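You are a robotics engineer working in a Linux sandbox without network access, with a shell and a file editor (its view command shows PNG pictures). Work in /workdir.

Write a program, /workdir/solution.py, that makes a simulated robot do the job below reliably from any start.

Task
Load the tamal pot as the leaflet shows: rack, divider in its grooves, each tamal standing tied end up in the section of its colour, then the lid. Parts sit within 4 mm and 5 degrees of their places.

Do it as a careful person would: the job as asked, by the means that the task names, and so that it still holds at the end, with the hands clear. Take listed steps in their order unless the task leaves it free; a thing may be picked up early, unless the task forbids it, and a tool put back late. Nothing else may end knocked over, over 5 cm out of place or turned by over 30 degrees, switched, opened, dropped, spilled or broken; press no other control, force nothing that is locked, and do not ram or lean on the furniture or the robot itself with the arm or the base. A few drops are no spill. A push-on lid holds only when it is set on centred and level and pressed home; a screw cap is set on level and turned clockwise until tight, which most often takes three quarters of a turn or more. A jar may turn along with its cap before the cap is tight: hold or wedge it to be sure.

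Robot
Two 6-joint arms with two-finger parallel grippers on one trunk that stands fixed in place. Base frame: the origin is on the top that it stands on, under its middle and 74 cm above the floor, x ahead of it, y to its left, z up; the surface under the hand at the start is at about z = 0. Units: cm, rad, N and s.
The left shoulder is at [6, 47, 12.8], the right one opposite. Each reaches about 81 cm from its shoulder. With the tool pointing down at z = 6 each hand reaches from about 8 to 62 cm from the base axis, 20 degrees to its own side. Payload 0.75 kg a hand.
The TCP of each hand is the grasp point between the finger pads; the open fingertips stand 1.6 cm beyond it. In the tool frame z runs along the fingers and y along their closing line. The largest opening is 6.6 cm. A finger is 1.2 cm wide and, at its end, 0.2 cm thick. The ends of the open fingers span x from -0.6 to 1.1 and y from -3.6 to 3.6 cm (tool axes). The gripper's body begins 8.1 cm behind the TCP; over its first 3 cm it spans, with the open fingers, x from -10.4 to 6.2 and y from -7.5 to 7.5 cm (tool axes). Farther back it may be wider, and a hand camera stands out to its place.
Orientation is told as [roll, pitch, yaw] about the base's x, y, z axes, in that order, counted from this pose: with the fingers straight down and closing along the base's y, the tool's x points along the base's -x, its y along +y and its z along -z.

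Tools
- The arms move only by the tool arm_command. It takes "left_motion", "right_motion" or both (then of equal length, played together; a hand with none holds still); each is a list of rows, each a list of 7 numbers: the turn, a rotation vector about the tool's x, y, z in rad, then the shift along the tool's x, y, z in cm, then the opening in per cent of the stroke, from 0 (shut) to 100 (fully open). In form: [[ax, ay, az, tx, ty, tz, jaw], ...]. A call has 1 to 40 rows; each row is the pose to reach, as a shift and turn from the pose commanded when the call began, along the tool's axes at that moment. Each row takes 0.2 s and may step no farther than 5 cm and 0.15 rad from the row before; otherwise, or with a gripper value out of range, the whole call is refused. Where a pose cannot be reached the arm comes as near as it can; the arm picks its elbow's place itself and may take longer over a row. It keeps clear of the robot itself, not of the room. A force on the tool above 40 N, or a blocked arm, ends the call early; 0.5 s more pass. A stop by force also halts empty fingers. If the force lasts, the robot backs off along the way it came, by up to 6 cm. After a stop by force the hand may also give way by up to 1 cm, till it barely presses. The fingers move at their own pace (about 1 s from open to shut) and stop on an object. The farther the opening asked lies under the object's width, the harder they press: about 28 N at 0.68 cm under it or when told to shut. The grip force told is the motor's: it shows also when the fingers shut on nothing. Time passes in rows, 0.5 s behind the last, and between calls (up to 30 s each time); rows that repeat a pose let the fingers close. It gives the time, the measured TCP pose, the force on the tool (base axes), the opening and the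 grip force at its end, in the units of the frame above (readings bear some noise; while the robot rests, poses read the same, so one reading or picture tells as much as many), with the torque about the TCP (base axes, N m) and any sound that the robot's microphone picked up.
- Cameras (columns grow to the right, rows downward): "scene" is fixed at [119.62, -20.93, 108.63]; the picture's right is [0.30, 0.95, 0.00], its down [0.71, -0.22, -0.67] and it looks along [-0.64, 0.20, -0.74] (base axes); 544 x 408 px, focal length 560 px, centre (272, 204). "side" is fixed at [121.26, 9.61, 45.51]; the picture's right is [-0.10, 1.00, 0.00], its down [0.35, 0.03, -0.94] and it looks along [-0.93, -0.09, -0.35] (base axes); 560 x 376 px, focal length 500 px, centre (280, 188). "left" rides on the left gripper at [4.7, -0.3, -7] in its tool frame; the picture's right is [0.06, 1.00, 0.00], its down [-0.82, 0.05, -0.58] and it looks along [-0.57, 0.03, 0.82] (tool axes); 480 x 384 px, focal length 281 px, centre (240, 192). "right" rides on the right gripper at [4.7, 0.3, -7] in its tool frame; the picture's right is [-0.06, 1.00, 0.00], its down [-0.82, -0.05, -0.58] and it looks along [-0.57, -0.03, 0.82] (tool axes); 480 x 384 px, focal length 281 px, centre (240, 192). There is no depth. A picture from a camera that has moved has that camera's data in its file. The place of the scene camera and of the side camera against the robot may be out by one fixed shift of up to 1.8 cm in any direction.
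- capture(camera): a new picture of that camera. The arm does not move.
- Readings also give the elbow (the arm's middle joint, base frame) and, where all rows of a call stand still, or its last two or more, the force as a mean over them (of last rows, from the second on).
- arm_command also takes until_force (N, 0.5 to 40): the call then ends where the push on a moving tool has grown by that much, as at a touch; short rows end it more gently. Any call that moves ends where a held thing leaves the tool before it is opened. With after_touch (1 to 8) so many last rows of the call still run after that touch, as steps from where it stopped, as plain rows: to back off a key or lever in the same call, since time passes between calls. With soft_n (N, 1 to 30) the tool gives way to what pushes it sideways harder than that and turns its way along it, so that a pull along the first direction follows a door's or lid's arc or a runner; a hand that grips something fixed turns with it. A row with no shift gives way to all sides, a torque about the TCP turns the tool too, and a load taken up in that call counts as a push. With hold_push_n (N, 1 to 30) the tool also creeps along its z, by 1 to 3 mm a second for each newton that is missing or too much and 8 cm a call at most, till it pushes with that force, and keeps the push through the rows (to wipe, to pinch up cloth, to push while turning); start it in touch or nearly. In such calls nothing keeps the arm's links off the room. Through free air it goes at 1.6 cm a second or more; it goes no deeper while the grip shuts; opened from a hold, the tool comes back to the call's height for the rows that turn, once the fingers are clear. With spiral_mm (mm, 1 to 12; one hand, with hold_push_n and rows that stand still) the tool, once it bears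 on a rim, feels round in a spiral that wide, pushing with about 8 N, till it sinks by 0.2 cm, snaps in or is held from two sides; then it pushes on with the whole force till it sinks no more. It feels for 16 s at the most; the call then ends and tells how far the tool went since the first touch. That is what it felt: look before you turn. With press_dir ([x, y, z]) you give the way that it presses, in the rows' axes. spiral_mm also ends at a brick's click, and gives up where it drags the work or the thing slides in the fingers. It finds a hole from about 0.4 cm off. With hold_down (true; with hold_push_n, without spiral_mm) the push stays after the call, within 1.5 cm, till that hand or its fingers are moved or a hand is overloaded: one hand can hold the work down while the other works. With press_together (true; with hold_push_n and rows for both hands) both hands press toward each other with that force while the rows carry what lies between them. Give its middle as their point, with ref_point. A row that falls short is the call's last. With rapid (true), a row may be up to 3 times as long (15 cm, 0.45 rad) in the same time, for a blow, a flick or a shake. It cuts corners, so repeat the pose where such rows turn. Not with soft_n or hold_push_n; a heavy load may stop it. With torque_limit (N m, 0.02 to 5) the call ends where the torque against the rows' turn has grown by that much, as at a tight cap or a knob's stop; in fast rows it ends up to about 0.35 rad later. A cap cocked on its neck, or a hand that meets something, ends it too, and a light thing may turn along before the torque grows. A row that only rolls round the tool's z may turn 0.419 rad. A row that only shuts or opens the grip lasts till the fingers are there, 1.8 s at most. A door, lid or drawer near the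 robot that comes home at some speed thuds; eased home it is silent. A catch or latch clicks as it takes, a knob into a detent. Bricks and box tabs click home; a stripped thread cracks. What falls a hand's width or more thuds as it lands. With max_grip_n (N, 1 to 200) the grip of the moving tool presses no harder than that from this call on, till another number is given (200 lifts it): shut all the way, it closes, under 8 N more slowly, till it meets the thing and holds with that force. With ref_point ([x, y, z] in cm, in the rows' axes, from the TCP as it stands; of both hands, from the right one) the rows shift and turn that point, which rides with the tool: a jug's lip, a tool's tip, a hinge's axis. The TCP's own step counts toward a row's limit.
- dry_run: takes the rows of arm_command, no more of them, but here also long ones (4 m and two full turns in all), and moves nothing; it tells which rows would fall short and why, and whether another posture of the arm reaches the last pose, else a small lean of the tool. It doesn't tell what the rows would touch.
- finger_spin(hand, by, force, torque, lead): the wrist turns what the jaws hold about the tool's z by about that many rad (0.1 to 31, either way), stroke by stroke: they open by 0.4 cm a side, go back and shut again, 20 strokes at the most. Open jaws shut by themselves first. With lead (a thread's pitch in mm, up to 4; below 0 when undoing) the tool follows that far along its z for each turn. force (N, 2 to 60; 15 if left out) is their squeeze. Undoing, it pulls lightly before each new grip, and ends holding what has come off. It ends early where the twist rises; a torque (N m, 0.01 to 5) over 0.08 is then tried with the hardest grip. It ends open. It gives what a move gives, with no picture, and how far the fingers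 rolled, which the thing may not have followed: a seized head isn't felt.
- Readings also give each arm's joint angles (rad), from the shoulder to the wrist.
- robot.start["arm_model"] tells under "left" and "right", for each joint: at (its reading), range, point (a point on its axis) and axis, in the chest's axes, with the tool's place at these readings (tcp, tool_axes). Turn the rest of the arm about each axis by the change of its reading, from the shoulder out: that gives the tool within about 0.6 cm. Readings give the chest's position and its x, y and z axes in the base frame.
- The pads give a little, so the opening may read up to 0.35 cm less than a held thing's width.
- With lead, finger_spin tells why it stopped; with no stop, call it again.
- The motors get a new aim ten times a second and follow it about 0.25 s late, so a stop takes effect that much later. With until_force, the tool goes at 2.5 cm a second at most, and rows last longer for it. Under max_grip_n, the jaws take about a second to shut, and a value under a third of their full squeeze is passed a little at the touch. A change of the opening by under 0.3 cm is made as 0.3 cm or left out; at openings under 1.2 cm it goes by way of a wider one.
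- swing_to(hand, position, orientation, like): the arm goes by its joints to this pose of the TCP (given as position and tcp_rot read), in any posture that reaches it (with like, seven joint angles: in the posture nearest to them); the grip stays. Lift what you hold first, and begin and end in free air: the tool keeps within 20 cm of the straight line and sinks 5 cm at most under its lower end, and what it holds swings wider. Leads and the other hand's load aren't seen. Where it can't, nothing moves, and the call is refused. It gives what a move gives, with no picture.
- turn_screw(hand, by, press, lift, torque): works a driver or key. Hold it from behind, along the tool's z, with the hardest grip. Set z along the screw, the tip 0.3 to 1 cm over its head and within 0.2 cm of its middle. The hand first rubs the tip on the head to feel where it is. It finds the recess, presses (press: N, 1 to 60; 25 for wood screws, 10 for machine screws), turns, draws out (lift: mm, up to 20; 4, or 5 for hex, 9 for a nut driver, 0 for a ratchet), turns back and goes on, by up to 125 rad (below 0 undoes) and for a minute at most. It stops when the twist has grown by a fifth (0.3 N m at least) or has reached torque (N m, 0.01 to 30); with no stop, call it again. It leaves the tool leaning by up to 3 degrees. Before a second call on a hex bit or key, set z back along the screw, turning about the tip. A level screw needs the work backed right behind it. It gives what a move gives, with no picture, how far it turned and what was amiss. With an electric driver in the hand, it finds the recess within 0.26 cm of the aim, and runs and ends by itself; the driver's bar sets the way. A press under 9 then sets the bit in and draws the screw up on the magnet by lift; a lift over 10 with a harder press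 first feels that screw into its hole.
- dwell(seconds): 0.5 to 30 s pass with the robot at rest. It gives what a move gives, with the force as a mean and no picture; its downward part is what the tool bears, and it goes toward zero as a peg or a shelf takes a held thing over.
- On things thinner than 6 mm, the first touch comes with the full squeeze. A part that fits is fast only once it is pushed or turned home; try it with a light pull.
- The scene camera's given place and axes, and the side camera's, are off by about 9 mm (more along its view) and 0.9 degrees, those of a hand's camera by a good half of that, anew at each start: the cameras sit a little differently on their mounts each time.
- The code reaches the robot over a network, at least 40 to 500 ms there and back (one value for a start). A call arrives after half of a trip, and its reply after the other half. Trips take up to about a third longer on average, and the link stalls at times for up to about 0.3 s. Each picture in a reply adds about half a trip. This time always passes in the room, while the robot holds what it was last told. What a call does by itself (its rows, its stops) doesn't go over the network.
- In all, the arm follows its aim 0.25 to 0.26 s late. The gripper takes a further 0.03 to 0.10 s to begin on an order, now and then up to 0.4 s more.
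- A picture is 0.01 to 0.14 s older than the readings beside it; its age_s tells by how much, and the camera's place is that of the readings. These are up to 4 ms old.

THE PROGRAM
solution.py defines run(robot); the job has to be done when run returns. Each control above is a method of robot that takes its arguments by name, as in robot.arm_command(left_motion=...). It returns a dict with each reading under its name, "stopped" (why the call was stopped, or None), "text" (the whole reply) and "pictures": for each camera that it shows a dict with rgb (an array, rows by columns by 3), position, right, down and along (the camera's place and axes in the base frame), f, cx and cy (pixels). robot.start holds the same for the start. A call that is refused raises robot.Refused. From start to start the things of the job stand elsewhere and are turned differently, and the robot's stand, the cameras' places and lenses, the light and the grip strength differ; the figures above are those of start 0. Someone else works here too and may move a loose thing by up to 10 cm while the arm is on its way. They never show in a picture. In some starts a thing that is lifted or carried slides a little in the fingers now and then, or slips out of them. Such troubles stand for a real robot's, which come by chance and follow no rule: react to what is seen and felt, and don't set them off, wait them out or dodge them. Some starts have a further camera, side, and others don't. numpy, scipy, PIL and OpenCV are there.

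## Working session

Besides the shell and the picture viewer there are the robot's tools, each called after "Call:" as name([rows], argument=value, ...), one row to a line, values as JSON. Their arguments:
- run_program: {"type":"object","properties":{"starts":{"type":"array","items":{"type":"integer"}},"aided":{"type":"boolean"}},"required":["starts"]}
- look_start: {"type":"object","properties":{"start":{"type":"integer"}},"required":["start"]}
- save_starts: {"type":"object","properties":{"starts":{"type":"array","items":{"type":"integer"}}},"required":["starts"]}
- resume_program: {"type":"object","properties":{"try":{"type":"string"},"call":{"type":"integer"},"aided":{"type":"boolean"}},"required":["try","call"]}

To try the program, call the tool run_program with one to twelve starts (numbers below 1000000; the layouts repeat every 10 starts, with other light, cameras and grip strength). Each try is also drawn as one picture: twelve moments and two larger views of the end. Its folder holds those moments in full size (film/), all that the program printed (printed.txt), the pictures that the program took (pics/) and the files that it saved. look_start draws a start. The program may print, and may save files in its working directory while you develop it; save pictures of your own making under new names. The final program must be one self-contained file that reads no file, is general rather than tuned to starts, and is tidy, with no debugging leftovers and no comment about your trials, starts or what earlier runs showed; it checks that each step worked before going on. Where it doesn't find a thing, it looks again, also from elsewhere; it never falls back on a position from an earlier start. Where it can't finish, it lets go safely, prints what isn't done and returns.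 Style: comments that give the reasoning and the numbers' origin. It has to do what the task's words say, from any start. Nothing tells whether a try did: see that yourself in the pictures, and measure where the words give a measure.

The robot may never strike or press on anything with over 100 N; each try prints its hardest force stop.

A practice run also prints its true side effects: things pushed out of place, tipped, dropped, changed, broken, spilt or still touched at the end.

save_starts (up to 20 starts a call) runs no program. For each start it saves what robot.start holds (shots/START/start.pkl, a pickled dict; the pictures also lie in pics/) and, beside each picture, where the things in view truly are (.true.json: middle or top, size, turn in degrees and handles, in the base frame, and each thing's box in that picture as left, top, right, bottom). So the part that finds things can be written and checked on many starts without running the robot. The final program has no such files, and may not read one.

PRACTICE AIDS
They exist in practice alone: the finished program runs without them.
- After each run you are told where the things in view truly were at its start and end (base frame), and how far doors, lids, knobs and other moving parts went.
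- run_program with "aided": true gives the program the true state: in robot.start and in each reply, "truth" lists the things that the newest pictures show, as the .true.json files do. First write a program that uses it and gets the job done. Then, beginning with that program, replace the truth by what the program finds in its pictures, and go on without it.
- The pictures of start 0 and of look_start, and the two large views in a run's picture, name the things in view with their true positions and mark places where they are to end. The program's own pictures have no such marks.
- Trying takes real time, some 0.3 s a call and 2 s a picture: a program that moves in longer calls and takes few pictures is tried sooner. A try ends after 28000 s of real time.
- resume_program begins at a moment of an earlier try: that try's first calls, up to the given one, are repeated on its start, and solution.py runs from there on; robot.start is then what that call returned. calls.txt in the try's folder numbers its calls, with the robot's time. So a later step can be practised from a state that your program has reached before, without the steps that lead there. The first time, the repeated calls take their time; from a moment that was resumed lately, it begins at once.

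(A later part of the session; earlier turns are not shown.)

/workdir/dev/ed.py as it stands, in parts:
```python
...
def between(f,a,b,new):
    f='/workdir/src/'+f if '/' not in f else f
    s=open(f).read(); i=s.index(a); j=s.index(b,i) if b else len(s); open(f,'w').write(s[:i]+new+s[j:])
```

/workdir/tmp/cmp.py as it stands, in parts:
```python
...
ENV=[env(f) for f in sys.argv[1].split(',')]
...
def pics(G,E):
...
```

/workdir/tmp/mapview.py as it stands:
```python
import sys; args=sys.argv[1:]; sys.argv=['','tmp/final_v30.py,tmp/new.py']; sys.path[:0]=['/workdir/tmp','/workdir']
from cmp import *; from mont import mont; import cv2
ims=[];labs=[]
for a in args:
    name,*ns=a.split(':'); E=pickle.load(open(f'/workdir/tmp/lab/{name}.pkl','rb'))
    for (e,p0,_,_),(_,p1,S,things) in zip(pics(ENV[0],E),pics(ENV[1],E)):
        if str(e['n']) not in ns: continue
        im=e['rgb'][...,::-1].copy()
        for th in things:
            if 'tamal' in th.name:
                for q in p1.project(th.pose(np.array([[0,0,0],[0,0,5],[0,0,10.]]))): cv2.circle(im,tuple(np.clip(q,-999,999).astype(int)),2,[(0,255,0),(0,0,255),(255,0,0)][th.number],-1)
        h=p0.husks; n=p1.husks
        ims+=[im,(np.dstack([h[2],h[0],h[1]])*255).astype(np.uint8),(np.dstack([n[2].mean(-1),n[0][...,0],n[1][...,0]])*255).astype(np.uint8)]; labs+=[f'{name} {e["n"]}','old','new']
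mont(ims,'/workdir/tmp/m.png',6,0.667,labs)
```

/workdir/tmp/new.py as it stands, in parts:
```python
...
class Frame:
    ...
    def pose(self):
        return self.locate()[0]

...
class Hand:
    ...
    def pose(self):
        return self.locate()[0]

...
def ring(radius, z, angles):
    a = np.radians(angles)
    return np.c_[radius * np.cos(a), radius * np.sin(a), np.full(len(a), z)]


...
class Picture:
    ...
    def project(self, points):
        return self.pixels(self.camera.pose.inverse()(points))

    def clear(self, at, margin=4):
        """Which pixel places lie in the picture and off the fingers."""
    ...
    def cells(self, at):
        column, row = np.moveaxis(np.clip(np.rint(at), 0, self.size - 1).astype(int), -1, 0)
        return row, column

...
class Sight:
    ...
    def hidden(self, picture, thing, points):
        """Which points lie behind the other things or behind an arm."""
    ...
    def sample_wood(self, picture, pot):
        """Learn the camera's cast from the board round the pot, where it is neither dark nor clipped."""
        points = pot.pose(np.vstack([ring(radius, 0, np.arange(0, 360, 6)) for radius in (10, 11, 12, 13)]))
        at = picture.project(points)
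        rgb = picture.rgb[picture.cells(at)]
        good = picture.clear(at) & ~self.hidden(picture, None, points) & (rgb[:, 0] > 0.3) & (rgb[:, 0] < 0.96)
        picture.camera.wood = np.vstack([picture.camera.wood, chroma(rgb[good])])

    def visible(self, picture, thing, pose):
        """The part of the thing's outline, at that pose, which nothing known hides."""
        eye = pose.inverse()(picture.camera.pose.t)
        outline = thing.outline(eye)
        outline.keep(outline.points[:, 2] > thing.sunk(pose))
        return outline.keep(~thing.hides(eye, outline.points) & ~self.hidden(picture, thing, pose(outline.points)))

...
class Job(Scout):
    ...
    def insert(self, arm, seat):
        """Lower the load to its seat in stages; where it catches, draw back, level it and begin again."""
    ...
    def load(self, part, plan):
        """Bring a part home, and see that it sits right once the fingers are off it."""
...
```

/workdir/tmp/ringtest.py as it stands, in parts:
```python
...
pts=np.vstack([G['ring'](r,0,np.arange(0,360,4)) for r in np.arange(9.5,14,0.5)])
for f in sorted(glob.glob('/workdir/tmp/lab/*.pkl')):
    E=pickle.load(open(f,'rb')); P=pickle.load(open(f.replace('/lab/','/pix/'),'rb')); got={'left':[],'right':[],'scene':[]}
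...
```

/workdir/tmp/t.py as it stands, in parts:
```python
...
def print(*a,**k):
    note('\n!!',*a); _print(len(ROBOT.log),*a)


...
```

View /workdir/tmp/m.png

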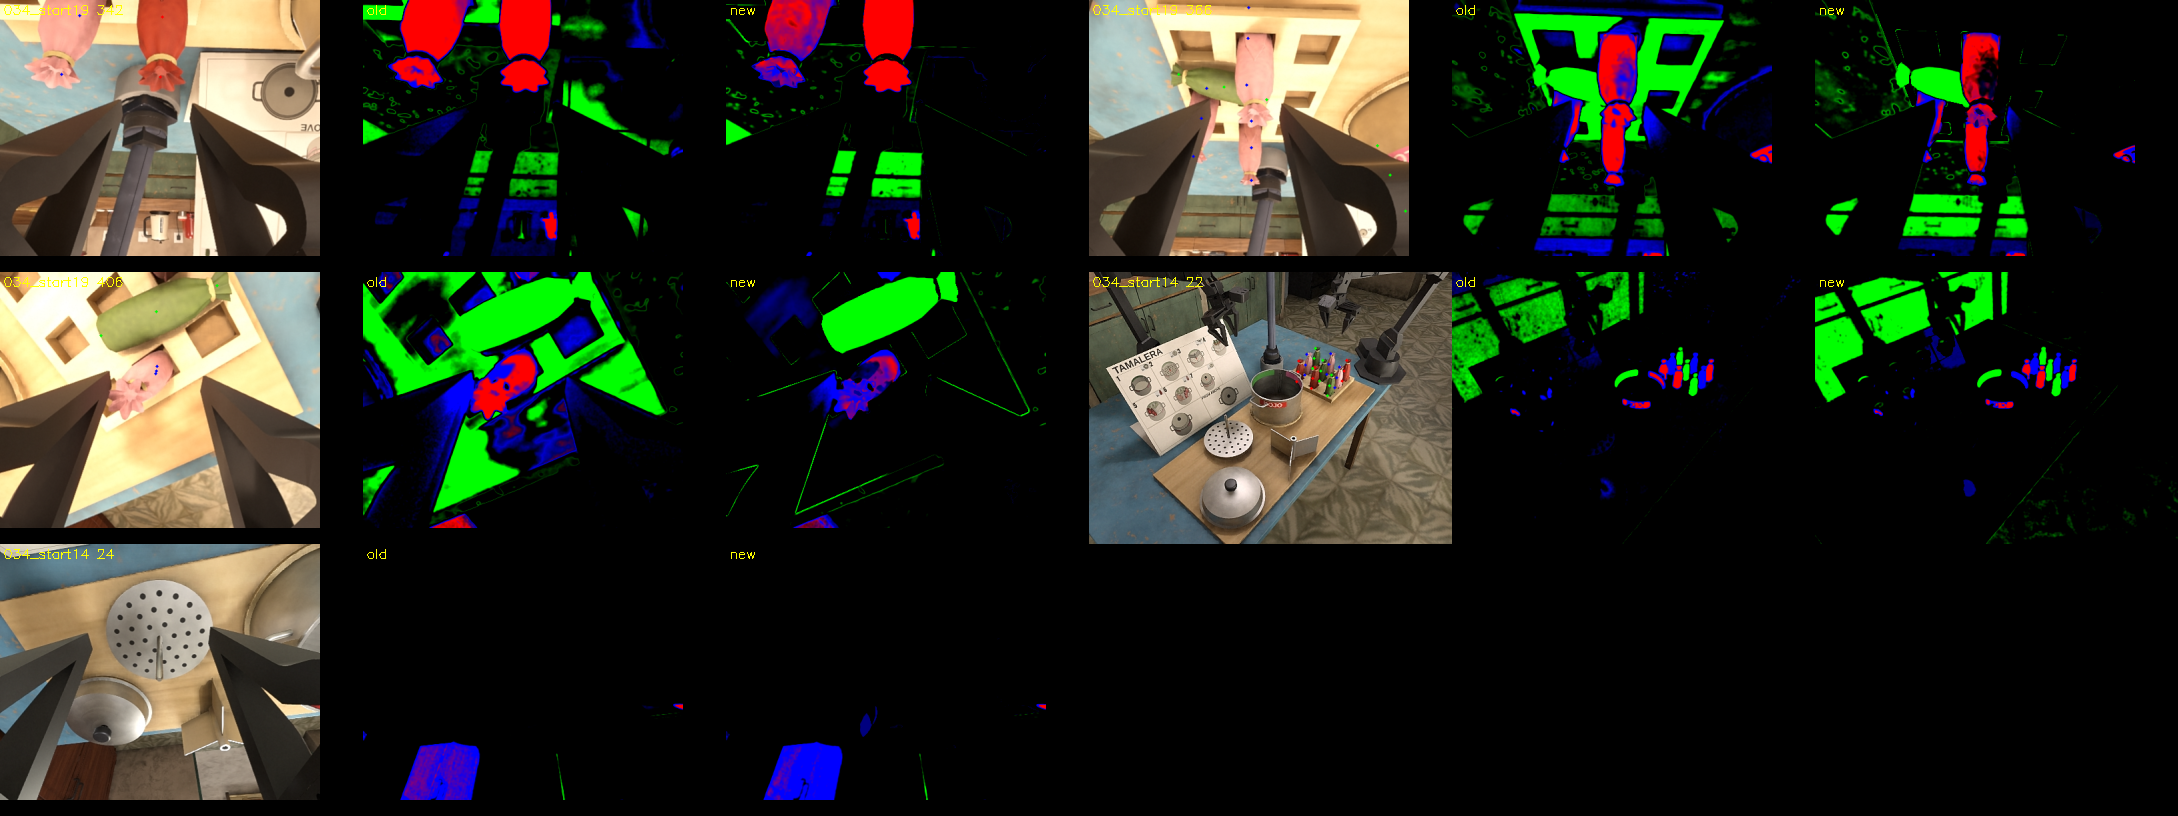

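```bash
cd /workdir && cat > tmp/raw19.py <<'E'
import sys; sys.argv=['','tmp/new.py']; sys.path[:0]=['/workdir/tmp','/workdir']
from cmp import *; import cv2
G=ENV[0]
E=pickle.load(open('/workdir/tmp/lab/034_start19.pkl','rb'))
pts={342:[(100,30),(90,60),(130,40),(80,110),(245,30),(230,60),(245,110)],366:[(248,80),(240,110),(262,110),(248,160),(245,220),(245,250)],406:[(235,150),(200,190),(220,165)]}
for e,p,S,th in pics(G,E):
    if e['n'] in pts:
        print(e['n'],e['cam'],'wood',p.wood,len(p.camera.wood))
        soft=cv2.GaussianBlur(p.rgb,(0,0),1.0)
        for x,y in pts[e['n']]: print('  ',(x,y),soft[y,x],G['chroma'](soft[y,x])-p.wood)
E
OPENBLAS_NUM_THREADS=1 python3 tmp/raw19.py
```

```text
342 left wood [ 0.64 -0.75] 1484
   (100, 30) [1.   0.71 0.62] [0.41 0.39]
   (90, 60) [1.   0.72 0.64] [0.37 0.43]
   (130, 40) [0.91 0.58 0.51] [0.6  0.45]
   (80, 110) [0.98 0.7  0.64] [0.38 0.48]
   (245, 30) [0.82 0.31 0.2 ] [1.57 0.03]
   (230, 60) [0.82 0.3  0.19] [1.65 0.04]
   (245, 110) [0.87 0.42 0.33] [1.17 0.28]
366 left wood [ 0.59 -0.72] 1539
   (248, 80) [1.   0.76 0.66] [0.3  0.33]
   (240, 110) [1.   0.75 0.66] [0.31 0.37]
   (262, 110) [1.   0.77 0.69] [0.22 0.39]
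   (248, 160) [1.   0.68 0.59] [0.59 0.38]
   (245, 220) [1.   0.68 0.58] [0.57 0.33]
   (245, 250) [1.   0.74 0.65] [0.35 0.38]
406 left wood [ 0.68 -0.8 ] 1901
   (235, 150) [1.   0.75 0.66] [0.24 0.46]
   (200, 190) [0.98 0.68 0.61] [0.43 0.55]
   (220, 165) [0.87 0.54 0.47] [0.6  0.48]
```

```bash
cd /workdir && cat > tmp/wd.py <<'E'
import sys,glob,pickle,numpy as np
np.set_printoptions(precision=2,suppress=True,linewidth=250)
def chroma(v):
    l=np.log(v+0.02)+2.5*v
    return np.c_[l[:,0]-l[:,1],l[:,2]-l[:,1]]
for n in '034_start19 034_start14 034_start18 029_start35 029_start3 033_start16 034_start11'.split():
    P=pickle.load(open(f'tmp/pix/{n}.pkl','rb'))
    for c in(0,1):
        q=P[(P[:,1]==c)&(P[:,2]==4)]; v=q[:,4:]/255; ch=chroma(v)
        s=n+' '+str(c)
        for g in np.arange(0.3,1.0,0.1):
            m=(v[:,1]>g)&(v[:,1]<=g+0.1)
            s+=' | %.1f %2d%% '%(g,100*m.mean())+(str(np.median(ch[m],0)) if m.sum()>30 else '-')
        print(s)
E
python3 tmp/wd.py
```

```text
034_start19 0 | 0.3  1% [ 0.81 -0.95] | 0.4  3% [ 0.84 -0.98] | 0.5  6% [ 0.83 -0.96] | 0.6 12% [ 0.86 -1.04] | 0.7 14% [ 0.79 -1.12] | 0.8 25% [ 0.51 -1.13] | 0.9 35% [ 0.07 -0.93]
034_start19 1 | 0.3  4% [ 0.7  -0.87] | 0.4 16% [ 0.73 -0.89] | 0.5 22% [ 0.73 -0.92] | 0.6 37% [ 0.67 -0.94] | 0.7 15% [ 0.63 -0.88] | 0.8  1% [ 0.34 -0.56] | 0.9  0% -
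034_start14 0 | 0.3  2% [ 0.44 -0.75] | 0.4  4% [ 0.4 -0.7] | 0.5  9% [ 0.43 -0.76] | 0.6 12% [ 0.45 -0.82] | 0.7 19% [ 0.43 -0.85] | 0.8 25% [ 0.39 -0.87] | 0.9 23% [ 0.08 -0.68]
034_start14 1 | 0.3  4% [ 0.44 -0.68] | 0.4  9% [ 0.47 -0.72] | 0.5 20% [ 0.52 -0.78] | 0.6 29% [ 0.5 -0.8] | 0.7 28% [ 0.48 -0.82] | 0.8  3% [ 0.37 -0.68] | 0.9  0% [ 0.18 -0.54]
034_start18 0 | 0.3  3% [ 0.71 -0.96] | 0.4  9% [ 0.72 -0.96] | 0.5 11% [ 0.77 -1.02] | 0.6 16% [ 0.8 -1.1] | 0.7 35% [ 0.78 -1.15] | 0.8 12% [ 0.6  -1.16] | 0.9  7% [ 0.15 -0.91]
034_start18 1 | 0.3 11% [ 0.48 -0.86] | 0.4 13% [ 0.5  -0.91] | 0.5 14% [ 0.5  -0.95] | 0.6 36% [ 0.47 -1.  ] | 0.7 17% [ 0.47 -1.03] | 0.8  1% [ 0.24 -0.8 ] | 0.9  0% [ 0.2 -0.8]
029_start35 0 | 0.3  2% [ 0.61 -0.9 ] | 0.4  5% [ 0.58 -0.9 ] | 0.5 10% [ 0.58 -0.92] | 0.6 17% [ 0.53 -0.93] | 0.7 34% [ 0.51 -0.94] | 0.8 18% [ 0.41 -0.84] | 0.9  9% [ 0.13 -0.51]
029_start35 1 | 0.3  2% [ 0.55 -0.76] | 0.4  7% [ 0.61 -0.82] | 0.5 13% [ 0.66 -0.86] | 0.6 20% [ 0.67 -0.93] | 0.7 39% [ 0.62 -0.95] | 0.8 12% [ 0.57 -0.93] | 0.9  4% [ 0.08 -0.57]
029_start3 0 | 0.3  3% [ 0.6  -0.76] | 0.4  7% [ 0.57 -0.74] | 0.5 11% [ 0.61 -0.81] | 0.6 26% [ 0.58 -0.83] | 0.7 33% [ 0.56 -0.83] | 0.8 12% [ 0.38 -0.6 ] | 0.9  3% [ 0.25 -0.55]
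029_start3 1 | 0.3  1% [ 0.43 -0.69] | 0.4  4% [ 0.47 -0.72] | 0.5  7% [ 0.5  -0.76] | 0.6 16% [ 0.52 -0.81] | 0.7 33% [ 0.48 -0.84] | 0.8 32% [ 0.46 -0.84] | 0.9  3% [ 0.12 -0.53]
033_start16 0 | 0.3  5% [ 0.42 -0.69] | 0.4 10% [ 0.45 -0.75] | 0.5 14% [ 0.48 -0.81] | 0.6 33% [ 0.47 -0.88] | 0.7 23% [ 0.46 -0.9 ] | 0.8  8% [ 0.32 -0.75] | 0.9  1% [ 0.28 -0.74]
033_start16 1 | 0.3  6% [ 0.37 -0.65] | 0.4 14% [ 0.39 -0.67] | 0.5 17% [ 0.42 -0.75] | 0.6 40% [ 0.4 -0.8] | 0.7 15% [ 0.39 -0.82] | 0.8  2% [ 0.22 -0.64] | 0.9  0% [ 0.19 -0.63]
034_start11 0 | 0.3  2% [ 0.6  -0.81] | 0.4  5% [ 0.61 -0.8 ] | 0.5 11% [ 0.62 -0.81] | 0.6 17% [ 0.59 -0.86] | 0.7 36% [ 0.56 -0.88] | 0.8 16% [ 0.49 -0.86] | 0.9  8% [ 0.16 -0.59]
034_start11 1 | 0.3  4% [ 0.52 -0.72] | 0.4 12% [ 0.54 -0.71] | 0.5 26% [ 0.54 -0.74] | 0.6 42% [ 0.49 -0.78] | 0.7 11% [ 0.48 -0.78] | 0.8  1% [ 0.23 -0.48] | 0.9  0% -
```

```bash
cd /workdir && cat > /tmp/e.py <<'E'
import sys; sys.path.insert(0,'/workdir/dev')
from ed import *
between('src/p4_sight.py','    def sample_wood(','    def visible(','''    def sample_wood(self, picture, pot):
        """Learn the camera's cast from the board round the pot, where it is neither dark nor in full glare."""
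        points = pot.pose(np.vstack([ring(radius, 0, np.arange(0, 360, 6)) for radius in (10, 11, 12, 13)]))
        at = picture.project(points)
        rgb = picture.rgb[picture.cells(at)]
        rgb = rgb[picture.clear(at) & ~self.hidden(picture, None, points) & (rgb[:, 0] > 0.3) & (rgb[:, 1] < 0.92)]
        red, blue = chroma(rgb).T
        # Where the red channel clips, it is taken at the wood's usual ratio to the blue one.
        picture.camera.wood = np.vstack([picture.camera.wood, np.c_[np.where(rgb[:, 0] > 0.96, -0.68 * blue, red), blue]])

''')
E
cat dev/ed.py; python3 /tmp/e.py; grep -n -A12 "def sample_wood" src/p4_sight.py; ./final.sh; cp solution.py tmp/new.py
cat > tmp/wd2.py <<'E'
import sys,glob; sys.argv=['','tmp/new.py']; sys.path[:0]=['/workdir/tmp','/workdir']
from cmp import *; import cv2
G=ENV[0]
for f in sorted(glob.glob('tmp/lab/*.pkl')):
    E=pickle.load(open(f,'rb')); P=pickle.load(open(f.replace('/lab/','/pix/'),'rb')); W={}
    for e,p,S,th in pics(G,E): W.setdefault(e['cam'],[]).append(np.median(p.camera.wood,0))
    s=f[8:-4].ljust(12)
    for c,n in enumerate(('left','right')):
        q=P[(P[:,1]==c)&(P[:,2]==4)]; v=q[:,4:]/255; ok=(v.max(1)<0.97)&(v.max(1)>0.4)
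        s+=' | %s true %s est %s %s'%(n,np.median(G['chroma'](v[ok]),0),W[n][min(4,len(W[n])-1)],W[n][-1])
    print(s,flush=True)
E
OPENBLAS_NUM_THREADS=1 python3 tmp/wd2.py
```

```text
def sub(f,a,b,n=1):
    f='/workdir/src/'+f if '/' not in f else f
    s=open(f).read(); assert s.count(a)>=1,(f,a); open(f,'w').write(s.replace(a,b) if n==0 else s.replace(a,b,n))
def between(f,a,b,new):
    f='/workdir/src/'+f if '/' not in f else f
    s=open(f).read(); i=s.index(a); j=s.index(b,i) if b else len(s); open(f,'w').write(s[:i]+new+s[j:])
195:    def sample_wood(self, picture, pot):
196-        """Learn the camera's cast from the board round the pot, where it is neither dark nor in full glare."""
197-        points = pot.pose(np.vstack([ring(radius, 0, np.arange(0, 360, 6)) for radius in (10, 11, 12, 13)]))
198-        at = picture.project(points)
199-        rgb = picture.rgb[picture.cells(at)]
200-        rgb = rgb[picture.clear(at) & ~self.hidden(picture, None, points) & (rgb[:, 0] > 0.3) & (rgb[:, 1] < 0.92)]
201-        red, blue = chroma(rgb).T
202-        # Where the red channel clips, it is taken at the wood's usual ratio to the blue one.
203-        picture.camera.wood = np.vstack([picture.camera.wood, np.c_[np.where(rgb[:, 0] > 0.96, -0.68 * blue, red), blue]])
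204-
205-    def visible(self, picture, thing, pose):
206-        """The part of the thing's outline, at that pose, which nothing known hides."""
207-        eye = pose.inverse()(picture.camera.pose.t)
029_start3   | left true [ 0.57 -0.82] est [ 0.57 -0.83] [ 0.57 -0.83] | right true [ 0.48 -0.83] est [ 0.5  -0.79] [ 0.47 -0.79]
029_start30  | left true [ 0.59 -0.87] est [ 0.63 -0.88] [ 0.6  -0.87] | right true [ 0.6  -0.98] est [ 0.61 -0.94] [ 0.61 -0.95]
029_start31  | left true [ 0.53 -1.03] est [ 0.54 -1.  ] [ 0.52 -1.01] | right true [ 0.69 -1.03] est [ 0.67 -0.98] [ 0.69 -0.99]
029_start32  | left true [ 0.68 -0.89] est [ 0.7  -0.86] [ 0.69 -0.89] | right true [ 0.62 -0.92] est [ 0.63 -0.87] [ 0.62 -0.88]
029_start35  | left true [ 0.5  -0.91] est [ 0.52 -0.92] [ 0.5  -0.91] | right true [ 0.63 -0.92] est [ 0.64 -0.9 ] [ 0.64 -0.89]
029_start36  | left true [ 0.36 -0.76] est [ 0.36 -0.75] [ 0.35 -0.76] | right true [ 0.49 -0.85] est [ 0.48 -0.82] [ 0.48 -0.82]
029_start38  | left true [ 0.55 -0.83] est [ 0.55 -0.82] [ 0.55 -0.82] | right true [ 0.51 -0.83] est [ 0.53 -0.82] [ 0.51 -0.81]
033_start10  | left true [ 0.66 -0.9 ] est [ 0.64 -0.86] [ 0.65 -0.89] | right true [ 0.56 -0.93] est [ 0.54 -0.88] [ 0.54 -0.89]
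033_start16  | left true [ 0.46 -0.85] est [ 0.44 -0.78] [ 0.46 -0.85] | right true [ 0.4  -0.78] est [ 0.4  -0.74] [ 0.4  -0.74]
033_start7   | left true [ 0.55 -0.82] est [ 0.56 -0.81] [ 0.55 -0.82] | right true [ 0.56 -0.99] est [ 0.55 -0.94] [ 0.55 -0.94]
034_start11  | left true [ 0.57 -0.86] est [ 0.58 -0.84] [ 0.59 -0.86] | right true [ 0.5  -0.76] est [ 0.52 -0.76] [ 0.52 -0.74]
034_start12  | left true [ 0.43 -0.68] est [ 0.42 -0.65] [ 0.43 -0.68] | right true [ 0.51 -0.73] est [ 0.49 -0.67] [ 0.48 -0.66]
034_start14  | left true [ 0.42 -0.83] est [ 0.45 -0.84] [ 0.46 -0.86] | right true [ 0.49 -0.8 ] est [ 0.47 -0.76] [ 0.47 -0.76]
034_start15  | left true [ 0.48 -0.92] est [ 0.51 -0.92] [ 0.49 -0.92] | right true [ 0.57 -1.07] est [ 0.58 -1.05] [ 0.58 -1.05]
034_start18  | left true [ 0.77 -1.09] est [ 0.76 -1.04] [ 0.77 -1.08] | right true [ 0.48 -0.98] est [ 0.47 -0.93] [ 0.47 -0.94]
034_start19  | left true [ 0.83 -1.02] est [ 0.77 -1.08] [ 0.76 -1.08] | right true [ 0.69 -0.92] est [ 0.65 -0.84] [ 0.67 -0.86]
```

```bash
cd /workdir && export OPENBLAS_NUM_THREADS=1; python3 tmp/mapview.py 034_start19:342:366:406:14:16:18 ; (python3 tmp/cmp.py tmp/final_v30.py,tmp/new.py 034_start19 034_start14 > tmp/c1.txt &  python3 tmp/cmp.py tmp/final_v30.py,tmp/new.py 034_start18 029_start35 > tmp/c2.txt; wait); cat tmp/c1.txt tmp/c2.txt
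```

```text
034_start19 tray G 0.62/0.80/0.05 > 0.69/0.74/0.10 | R 0.70/0.78/0.14 > 0.70/0.78/0.14 | P 0.13/0.38/0.39 > 0.24/0.55/0.39
034_start19 hand G 0.66/0.71/0.11 > 0.65/0.73/0.08 | R 0.70/0.76/0.13 > 0.72/0.76/0.17 | P - > -
034_start19 pot  G - > - | R - > - | P - > -
034_start14 tray G 0.68/0.81/0.07 > 0.67/0.81/0.07 | R 0.64/0.74/0.16 > 0.65/0.77/0.17 | P 0.38/0.65/0.17 > 0.60/0.72/0.19
034_start14 hand G 0.67/0.85/0.11 > 0.68/0.79/0.10 | R 0.69/0.82/0.07 > 0.67/0.80/0.03 | P 0.36/0.37/0.21 > 0.43/0.46/0.22
034_start14 pot  G 0.41/0.76/0.12 > 0.37/0.83/0.12 | R 0.45/0.71/0.10 > 0.43/0.68/0.11 | P 0.36/0.68/0.19 > 0.36/0.62/0.14
034_start18 tray G 0.61/0.81/0.05 > 0.60/0.81/0.05 | R 0.58/0.74/0.13 > 0.59/0.72/0.12 | P 0.36/0.80/0.20 > 0.56/0.80/0.17
034_start18 hand G 0.62/0.71/0.06 > 0.62/0.76/0.15 | R 0.69/0.79/0.16 > 0.68/0.74/0.16 | P 0.47/0.75/0.11 > 0.62/0.75/0.19
034_start18 pot  G 0.40/0.68/0.11 > 0.37/0.69/0.13 | R 0.48/0.73/0.11 > 0.46/0.62/0.10 | P 0.42/0.78/0.20 > 0.50/0.83/0.18
029_start35 tray G 0.71/0.88/0.01 > 0.70/0.88/0.01 | R 0.65/0.80/0.16 > 0.65/0.81/0.16 | P 0.47/0.77/0.16 > 0.55/0.82/0.18
029_start35 hand G 0.65/0.80/0.12 > 0.65/0.82/0.08 | R 0.71/0.85/0.08 > 0.72/0.87/0.10 | P 0.41/0.80/0.08 > 0.65/0.81/0.06
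029_start35 pot  G 0.50/0.91/0.23 > 0.54/0.91/0.22 | R 0.33/0.77/0.11 > 0.35/0.74/0.16 | P 0.44/0.82/0.12 > 0.42/0.85/0.10
```

View /workdir/tmp/m.png

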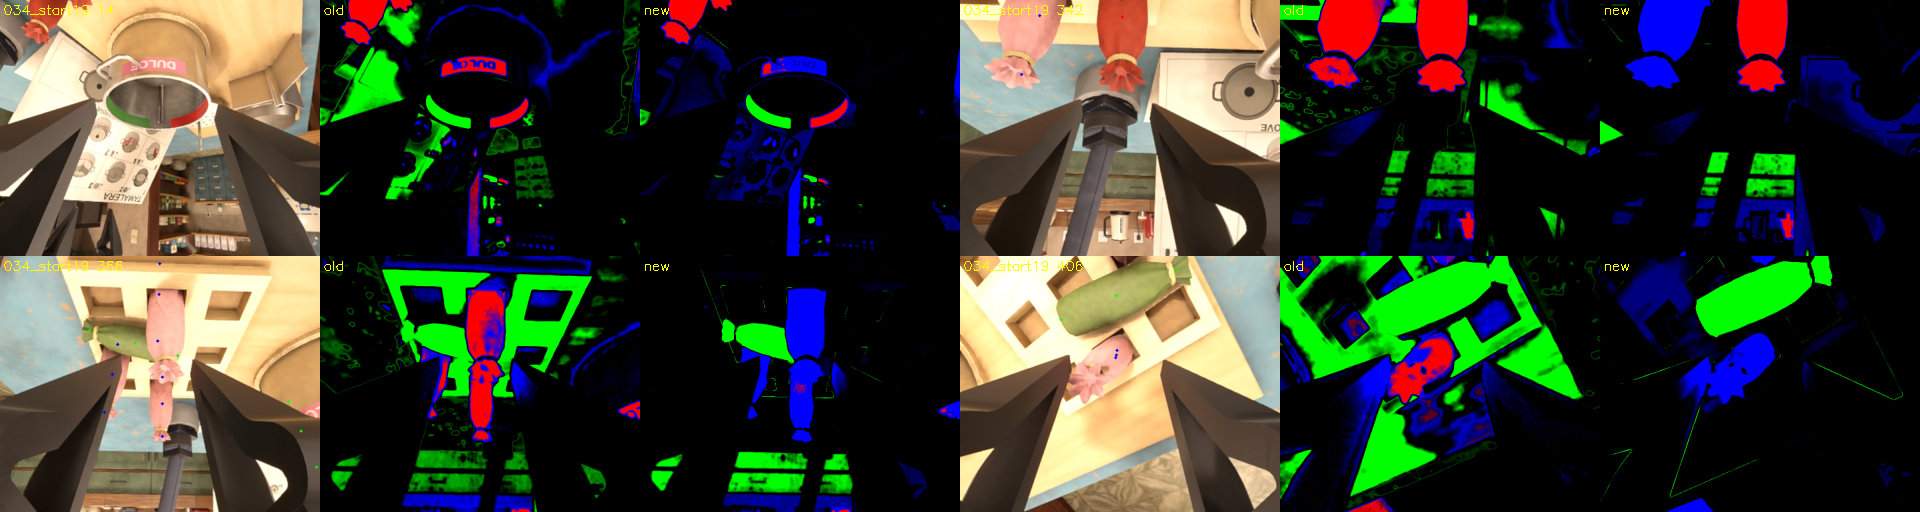

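```bash
cd /workdir && for r in runs/03[34]_*; do echo $r; grep -o '|hunt[^|]*' $r/printed.txt | cut -c1-100; done; grep -c . runs/034_start15/printed.txt; grep -o '|disc [a-z]* tamal sc[0-9.]*[^|]*' runs/0{29,33,34}*/printed.txt | awk '{print $4}' | sort | uniq -c | awk '{printf "%s:%s ",$2,$1}'
```

```text
runs/033_start10
runs/033_start11
runs/033_start12
runs/033_start16
runs/033_start3
runs/033_start7
runs/034_start11
runs/034_start12
runs/034_start14
runs/034_start15
runs/034_start18
runs/034_start19
21
```

```bash
cd /workdir && cat src/p6_plan.py; cat mk.sh final.sh; cat dev/faults.py
```

```text
# ---------------------------------------------------------------- where the arms may go

Surroundings = collections.namedtuple("Surroundings", "cylinders balls ground")
# How a part is carried: by which arm, with the tool at which pose in its frame, and to which pose.
Plan = collections.namedtuple("Plan", "risk arm hold end", defaults=(None, None, None))


class Planner:
    """Chooses grips, viewpoints and ways by how much room they leave."""
    TRUNK = ((0, 0, 9, 6.0), (-1, 0, 35, 3.5), (-5, 0, 99, 3.5))    # upright cylinders, like a thing's BULK

    def __init__(self, things, arms):
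        self.things, self.arms, self.fixtures = things, arms, list(self.TRUNK)

    def surroundings(self, arm, ignore=None, other_arm=True):
        """The cylinders (x, y, top, radius) and balls (x, y, z, radius) that an arm must avoid, and the ground."""
        carried = [each.load for each in self.arms]
        cylinders = [self.fixtures] + [thing.cylinders(thing.pose) for thing in self.things if thing not in (ignore, *carried)]
        other = self.arms[arm is self.arms[0]]
        # A tamal may have rolled off the board.
        ground = min(BOARD, ignore.pose(ignore.HEIGHT / 2 * UP)[2] - 1.45) if ignore else BOARD
        return Surroundings(np.vstack(cylinders), other.balls(other.hand.q, other.hand.gap)[:None if other_arm else 0], ground)

    @staticmethod
    def room(arm, q, gap, surroundings, load=None):
        """The free distance round each ball of the arm and each slice of its load."""
        cylinders, others, ground = surroundings
        balls = arm.balls(q, gap)
        parts = np.c_[balls, np.zeros(len(balls))]
        if load:
            # A level slice is a disc; as the load tips, it turns into a ball.
            bulk = np.vstack([load.BULK, np.array(load.BULK) * [1, 1, 0, 1]])
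            pose = arm.chain.forward(q + arm.hand.errors(q))[0] @ load.frame.local
            ball = bulk[:, 3] * np.sin(np.radians(pose.tilt))
            parts = np.vstack([parts, np.c_[pose(bulk[:, :3]), ball, bulk[:, 3] - ball]])
        beside = norm(parts[:, None, :2] - cylinders[:, :2]) - cylinders[:, 3] - parts[:, 4:]
        above = parts[:, 2:3] - cylinders[:, 2]
        free = np.minimum(np.maximum(beside, above), 0) + np.hypot(np.maximum(beside, 0), np.maximum(above, 0))
        # The other arm's true place is less sure than a thing's, and the robot itself wants a berth there.
        between = norm(parts[:, None, :3] - others[:, :3]) - others[:, 3] - parts[:, 4:] - 2.0
        # Nor does it let the hand come much within 8 cm of the axis of its own shoulder.
        own = np.where(np.arange(len(parts)) < arm.HAND_BALLS, norm(parts[:, :2] - arm.chain.shoulder[:2]) - 7.5, np.inf)
        return np.c_[free, between, own, parts[:, 2] - ground].min(axis=1) - parts[:, 3]

    def risk(self, arm, pose, gap, surroundings):
        """Grows near things, full stretch, a joint's end or a shunned posture; infinite if the pose can't be taken."""
        q = arm.reach(pose)
        if q is None or norm((pose.t - arm.chain.shoulder)[:2]) < 13:       # there the hand would meet its own arm
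            return np.inf
        room = self.room(arm, q, gap, surroundings)
        ends = np.minimum(q - arm.chain.low, arm.chain.high - q)
        if room.min() < 0 or ends.min() < 0.02:
            return np.inf
        return (np.exp(-room).sum() + 8 * np.exp(-arm.slack(pose) / 1.5) + 3 * np.exp(-ends / 0.07).sum()
                + sum(20 * np.exp(-norm(q - shunned) / 0.4) for shunned in arm.shunned))

    @staticmethod
    def lift(arm, part, tool):
        """How far a part goes straight up from this pose of the tool: by its LIFT, if the arm's reach allows."""
        return next((rise for rise in np.arange(part.LIFT, 2.5, -1.5) if arm.slack(tool.shifted(rise * UP)) > 1.5), 2.5)

    def sidestep(self, arm, part):
        """The least level shift that takes a wide part out from under the pot's handle and off its neighbours."""
        own, others = part.cylinders(part.pose), self.surroundings(arm, part).cylinders
        shifts = grid(*[np.arange(-5, 5.1, 0.5)] * 2, [0])
        room = np.array([np.min(norm(own[:, None, :2] + shift[:2] - others[:, :2]) - own[:, 3:] - others[:, 3]) for shift in shifts])
        shifts = shifts[np.argsort(norm(shifts) + 5 * np.maximum(1.5 - room, 0))]
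        return next((shift for shift in shifts if arm.slack(arm.pose.shifted(shift + part.LIFT * UP)) > 0.5), 0 * UP)

    def fetches(self, arm, part, start, holds, limit):
        """Those holds, with their risk, by which the arm can take up the part from that pose for less than the limit()."""
        around = self.surroundings(arm, part, other_arm=False)
        for hold, risk in holds:
            pick = start @ hold
            if abs(pick.R[2, 1]) < 0.5 and pick.R[2, 2] < -0.3:     # closing about level, and from above
                lift = self.lift(arm, part, pick)
                risk += part.LIFT - lift
                for pose in (pick, max(part.hover(start, hold), pick.shifted(lift * UP), key=lambda pose: pose.t[2])):
                    if risk < limit():
                        risk += self.risk(arm, pose, part.opening(hold), around)
                if risk < limit():
                    yield hold, risk

    def stance(self, part, start, pot):
        """The best way to carry a part from that pose into the pot; the end is its pose in the pot's frame."""
        best, vessel = Plan(np.inf), pot.pose
        yaw = (vessel.inverse() @ start).yaw
        for arm in self.arms:
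            around = self.surroundings(arm, part, other_arm=False)
            for hold, fetching in self.fetches(arm, part, start, part.holds(), lambda: best.risk):
                for seat in part.seats(yaw, hold):
                    risk = fetching + abs(wrap(seat.yaw - yaw)) / 90 * isinstance(part, (Rack, Lid))
                    for rise in (part.STAGES[0].height - part.REST, 0):
                        if risk < best.risk:
                            risk += self.risk(arm, (vessel @ seat @ hold).shifted(rise * UP), part.OPENING, around)
                    if risk < best.risk:
                        best = Plan(risk, arm, hold, seat)
        return best

    def footing(self, arm, tamal, holds, spots, pot, best=Plan(np.inf)):
        """The best way to stand a tamal on one of the spots by one of the holds.

        Failing that, it is left there tipped by one or two quarter turns, to be taken anew by a better hold.
        """
        @functools.cache
        def onward(x, y, yaw):
            return self.stance(tamal, Pose(turn_z(yaw), (x, y, BOARD)), pot).risk

        @functools.cache
        def retake(x, y, toward_foot):
            """A hand that leans toward a lying tamal's foot stays above the board as it stands it up."""
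            poses = [Pose(tool_axes(toward_foot, lean), (x, y, BOARD + 2.3)) for lean in (15, 45)]
            alone = around._replace(balls=around.balls[:0])
            return min(50, *(self.risk(each, pose, arm.STROKE, alone) for each in self.arms for pose in poses))

        around = self.surroundings(arm, tamal, other_arm=bool(arm.load))._replace(ground=BOARD)
        for tip, (hold, fetching), spot in itertools.product((0, 1, -1, 2), holds, spots):
            lying, middle = tip % 2, tamal.HEIGHT / 2
            room = np.min(norm(around.cylinders[:, :2] - spot) - around.cylinders[:, 3]) - 4 - 3 * lying
            attitude = Pose(turn(tip * np.pi / 2 * hold.R[:, 1]), (1.5 if lying else middle) * UP) @ Pose(t=-middle * UP)
            for yaw in range(0, 360, 30) if room > 0 and (attitude @ hold).R[2, 2] < 0.1 else ():
                end = Pose(turn_z(yaw), (*spot, BOARD)) @ attitude
                # In the spots' middle it can't roll off the board if it topples.
                risk = fetching + 25 * abs(tip) + 3 * np.exp(-room) + norm(spot - np.mean(spots, axis=0)) / 3
                for rise in (0, self.lift(arm, tamal, end @ hold)):
                    if risk < best.risk:
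                        risk += self.risk(arm, (end @ hold).shifted(rise * UP), tamal.opening(hold), around)
                if risk < best.risk and tip != 2:
                    risk += (retake(*spot, 15 * round(bearing(-end.R[:, 2]) / 15)) if lying else onward(*spot, yaw % 180)) / 2
                if risk < best.risk:
                    best = Plan(risk, arm, hold, end)
        return best

    def rescue(self, tamal, spots, pot):
        """The best way to take up a tamal in any attitude and give it a footing."""
        best = Plan(np.inf)
        for arm in self.arms:
            holds = sorted(self.fetches(arm, tamal, tamal.pose, tamal.rescue_holds(), lambda: best.risk), key=lambda hold: hold[1])
            best = self.footing(arm, tamal, holds[:60], spots, pot, best)
        return best

    def safest(self, arm, choices, keep_off=None):
        """Of (cost, pose) choices for an empty hand, the pose of least cost and risk.

        It keeps off the given balls instead of the other arm's present ones.
        """
        cylinders, others, ground = self.surroundings(arm)
        # There is no need for close quarters here, and the arm may not be calibrated yet.
        around = cylinders + [0, 0, 1.5, 1.5], (others if keep_off is None else keep_off) + [0, 0, 0, 1.5], ground
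        best = (np.inf, None)
        for cost, pose in sorted(choices, key=lambda choice: choice[0]):
            if cost < best[0]:
                best = min(best, (cost + self.risk(arm, pose, arm.STROKE, around), pose), key=lambda choice: choice[0])
        if best[1] is None:
            raise Failed(f"the {arm.side} hand finds no free place")
        return best[1]

    def viewpoint(self, arm, target, distance, lean=0, aside=0, keep_off=None):
        """A pose from which the hand's camera sees the target just above the fingertips.

        The hand leans about that much, and heads that far aside of straight away from its shoulder.
        """
        choices, mount = [], arm.hand.mount
        for turned, leaning, farther in itertools.product(range(-75, 76, 15), range(-30, 51, 10), (0, 4, 8, -4)):
            R = tool_axes(bearing(target - arm.chain.shoulder) + turned, leaning)
            pose = Pose(R, target - R @ (mount.t + (distance + farther) * mount.R @ unit(np.array([0, -0.15, 1]))))
            choices.append((abs(turned - aside) / 45 + abs(leaning - lean) / 25 + abs(farther) / 8, pose))
        return self.safest(arm, choices, keep_off)

    def parking(self, arm, place):
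        """A raised pose near the hand's present one, but well away from a place."""
        choices, shoulder = [], arm.chain.shoulder * [1, 1, 0]
        for turned, radius, height in itertools.product(range(-60, 61, 15), (25, 32, 40), (28, 34, 40)):
            way = bearing(arm.pose.t - shoulder) + turned
            pose = Pose(tool_axes(way, 20), shoulder + radius * heading(way) + height * UP)
            choices.append((norm(pose.t - arm.pose.t) / 20 + max(0, 30 - norm((pose.t - place)[:2])) / 2, pose))
        return self.safest(arm, choices)

    def way(self, arm, goal, speed):
        """Motor angles for the shortest way to a pose that leaves 2 cm, or else the roomiest one."""
        start, around, gap = arm.pose, self.surroundings(arm), max(arm.hand.gap, arm.opening)
        best = (-np.inf, None)
        for rise, pull, bend in [(None, 0, 0)] + list(itertools.product((0, 4, 9, 15), (0, 7, 14, -7), (0, 1))):
            stops = [goal]
            if rise is not None:
                # Up, across and down; a hand near full stretch has to draw in as it rises.
                top = max(start.t[2], goal.t[2]) + rise
                stops = [self.raised(arm, end, top, pull) for end in (start, goal)] + stops
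            if any(stop is None for stop in stops) or (bend and arm.load and not isinstance(arm.load, Tamal)):
                continue
            here, legs = start, [arm.hand.q[None]]
            for i, stop in enumerate(stops):
                leg = arm.swing(legs[-1][-1], stop) if bend and i == 1 else arm.route(here, legs[-1][-1], stop, speed)
                if leg is None:
                    break
                here = stop
                legs.append(leg)
            else:
                angles = np.vstack(legs)
                room = np.array([self.room(arm, q, gap, around, arm.load) for q in angles])
                # No part needs more room on the way than it has at an end.
                spare = (room - np.minimum(2.0, np.minimum(room[0], room[-1]) - 0.3)).min()
                if spare >= 0:
                    return angles[1:]
                if room.min() > min(0.5, room[0].min()) - 0.2 and spare > best[0]:
                    best = (spare, angles[1:])
        if best[1] is None:
            raise Failed(f"the {arm.side} arm finds no free way")
        return best[1]

    @staticmethod
    def raised(arm, pose, top, pull):
        """That pose at another height, drawn toward the shoulder by pull at least and as far as its reach demands."""
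        inward = unit((arm.chain.shoulder - pose.t) * [1, 1, 0])
        for more in range(0, 21, 2):
            stop = pose.shifted((top - pose.t[2]) * UP + (pull + more) * inward)
            if arm.slack(stop) > min(1.5, arm.slack(pose)) - 0.01:
                return stop
        return None
#!/bin/sh
# mk.sh [file...]: sources + given files + logging wrapper
cd /workdir; cat src/p[1-9]*.py "$@" dev/note.py dev/wrap.py > solution.py
#!/bin/sh
# the clean program: sources without the debug lines
cd /workdir; cat src/p[0-9]*.py | grep -v '#D$' > solution.py


# ---- development only: let go of a load on purpose, to exercise the recovery
_rng=None; _faults=[]
_travel=Scout.travel
P_NEAR,P_FAR,P_STEEL,MOST=0.3,0.0,0.1,2
def _faulty_travel(self,arm,goal):
    global _rng
    if _rng is None: _rng=np.random.default_rng(int(abs(sum(self.robot.start['left_position']))*1000+abs(sum(self.robot.start['pictures']['scene']['position']))*1000))
    part=arm.load
    if not part or len(_faults)>=MOST or part in _faults: return _travel(self,arm,goal)
    angles=self.planner.way(arm,goal,12.0); u=_rng.random(); k=None
    far=np.array([norm((arm.chain.forward(q)[0].t-arm.chain.forward(angles[0])[0].t)[:2]) for q in angles])
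    if isinstance(part,Tamal):
        if u<P_NEAR: k=int(np.argmax(far>_rng.uniform(0.3,2.5)))
        elif u<P_NEAR+P_FAR: k=int(np.argmax(far>far.max()*_rng.uniform(0.3,0.99)))
    elif u<P_STEEL: k=int(len(angles)*_rng.uniform(0.1,0.45))
    if k is None: return arm.drive(angles)
    _faults.append(part)
    arm.drive(angles[:k+1])
    print('INJECT',part.name,part.pose.t.round(1))
    arm.opening=arm.hand.gap+1.3; arm.send([arm.aim]*4)
    arm.opening=0.0; arm.send([arm.aim]*4)
    arm.fix_aim()
    raise Failed('injected slip')
Scout.travel=_faulty_travel
```

```bash
cd /workdir && cat dev/pr.sh dev/note.py dev/wrap.py; for r in runs/03[34]_*; do echo $r; dev/pr.sh $r 2>/dev/null| grep -o '|hunt[^|]*' | cut -c1-100; done
```

```text
#!/bin/sh
# pr.sh RUN from to : compact log
f=$(ls -d /workdir/runs/$1* | head -1)
awk -v a=${2:-0} -v b=${3:-99999} '{ if ($1 ~ /^[0-9]+$/) n=$1; if (n>=a && n<=b) print }' $f/notes.txt | sed -E 's/\|see d[0-9.]* sc[0-9.]* +(pot|rack) sh0.[6-9][0-9]* su[0-4][0-9.]* +//g; s/\|glance [a-z]+ 0.[5-9][0-9]* //g; s/(divider|rack|lid|[a-z]+ tamal) sh/sh/g; s/Beginning anew: //; s/  +/ /g' | grep -vE '^[0-9]+ *$' | cut -c1-${W:-260}

np.set_printoptions(precision=2,suppress=True,linewidth=200)
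_seen=[-1]; _notes=[]; _print=print
def note(*a):
    n=len(ROBOT.log)
    if n!=_seen[0]: _notes.append('\n%d'%n); _seen[0]=n
    _notes.append(' '+' '.join(map(str,a)))
    if globals().get('ECHO'): _print(''.join(_notes),end=''); _notes.clear()
def print(*a,**k):
    note('\n!!',*a); _print(len(ROBOT.log),*a)


# ---- development wrapper: logs every call so that it can be replayed offline
import pickle as _pk, time as _tm, traceback as _tb
class _Logged:
    def __init__(s,robot): s._r=robot; s.start=robot.start; s.Refused=robot.Refused; s.log=[]
    def __getattr__(s,name):
        f=getattr(s._r,name)
        def call(**kw):
            try: r=f(**kw)
            except s.Refused as e:
                s.log.append((name,kw,'REFUSED '+str(e))); print('REFUSED',name,str(e)[:120]); raise
            s.log.append((name,kw,r))
            if r.get('stopped'): print('STOP',r['stopped'].split(';')[0])
            return r
        return call
_run=run
def run(robot):
    global ROBOT
    ROBOT=L=_Logged(robot); t=_tm.process_time()
    try: _run(L)
    except Exception: print(_tb.format_exc())
    finally:
        print('calls',len(L.log),'cpu %.0f'%(_tm.process_time()-t))
        open('notes.txt','w').write(''.join(_notes)+'\n')
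        _pk.dump(dict(start=dict(robot.start),log=[(n,k,r if isinstance(r,str) else dict(r)) for n,k,r in L.log]),open('log.pkl','wb'))
runs/033_start10
runs/033_start11
runs/033_start12
runs/033_start16
runs/033_start3
runs/033_start7
runs/034_start11
runs/034_start12
runs/034_start14
runs/034_start15
runs/034_start18
runs/034_start19
```

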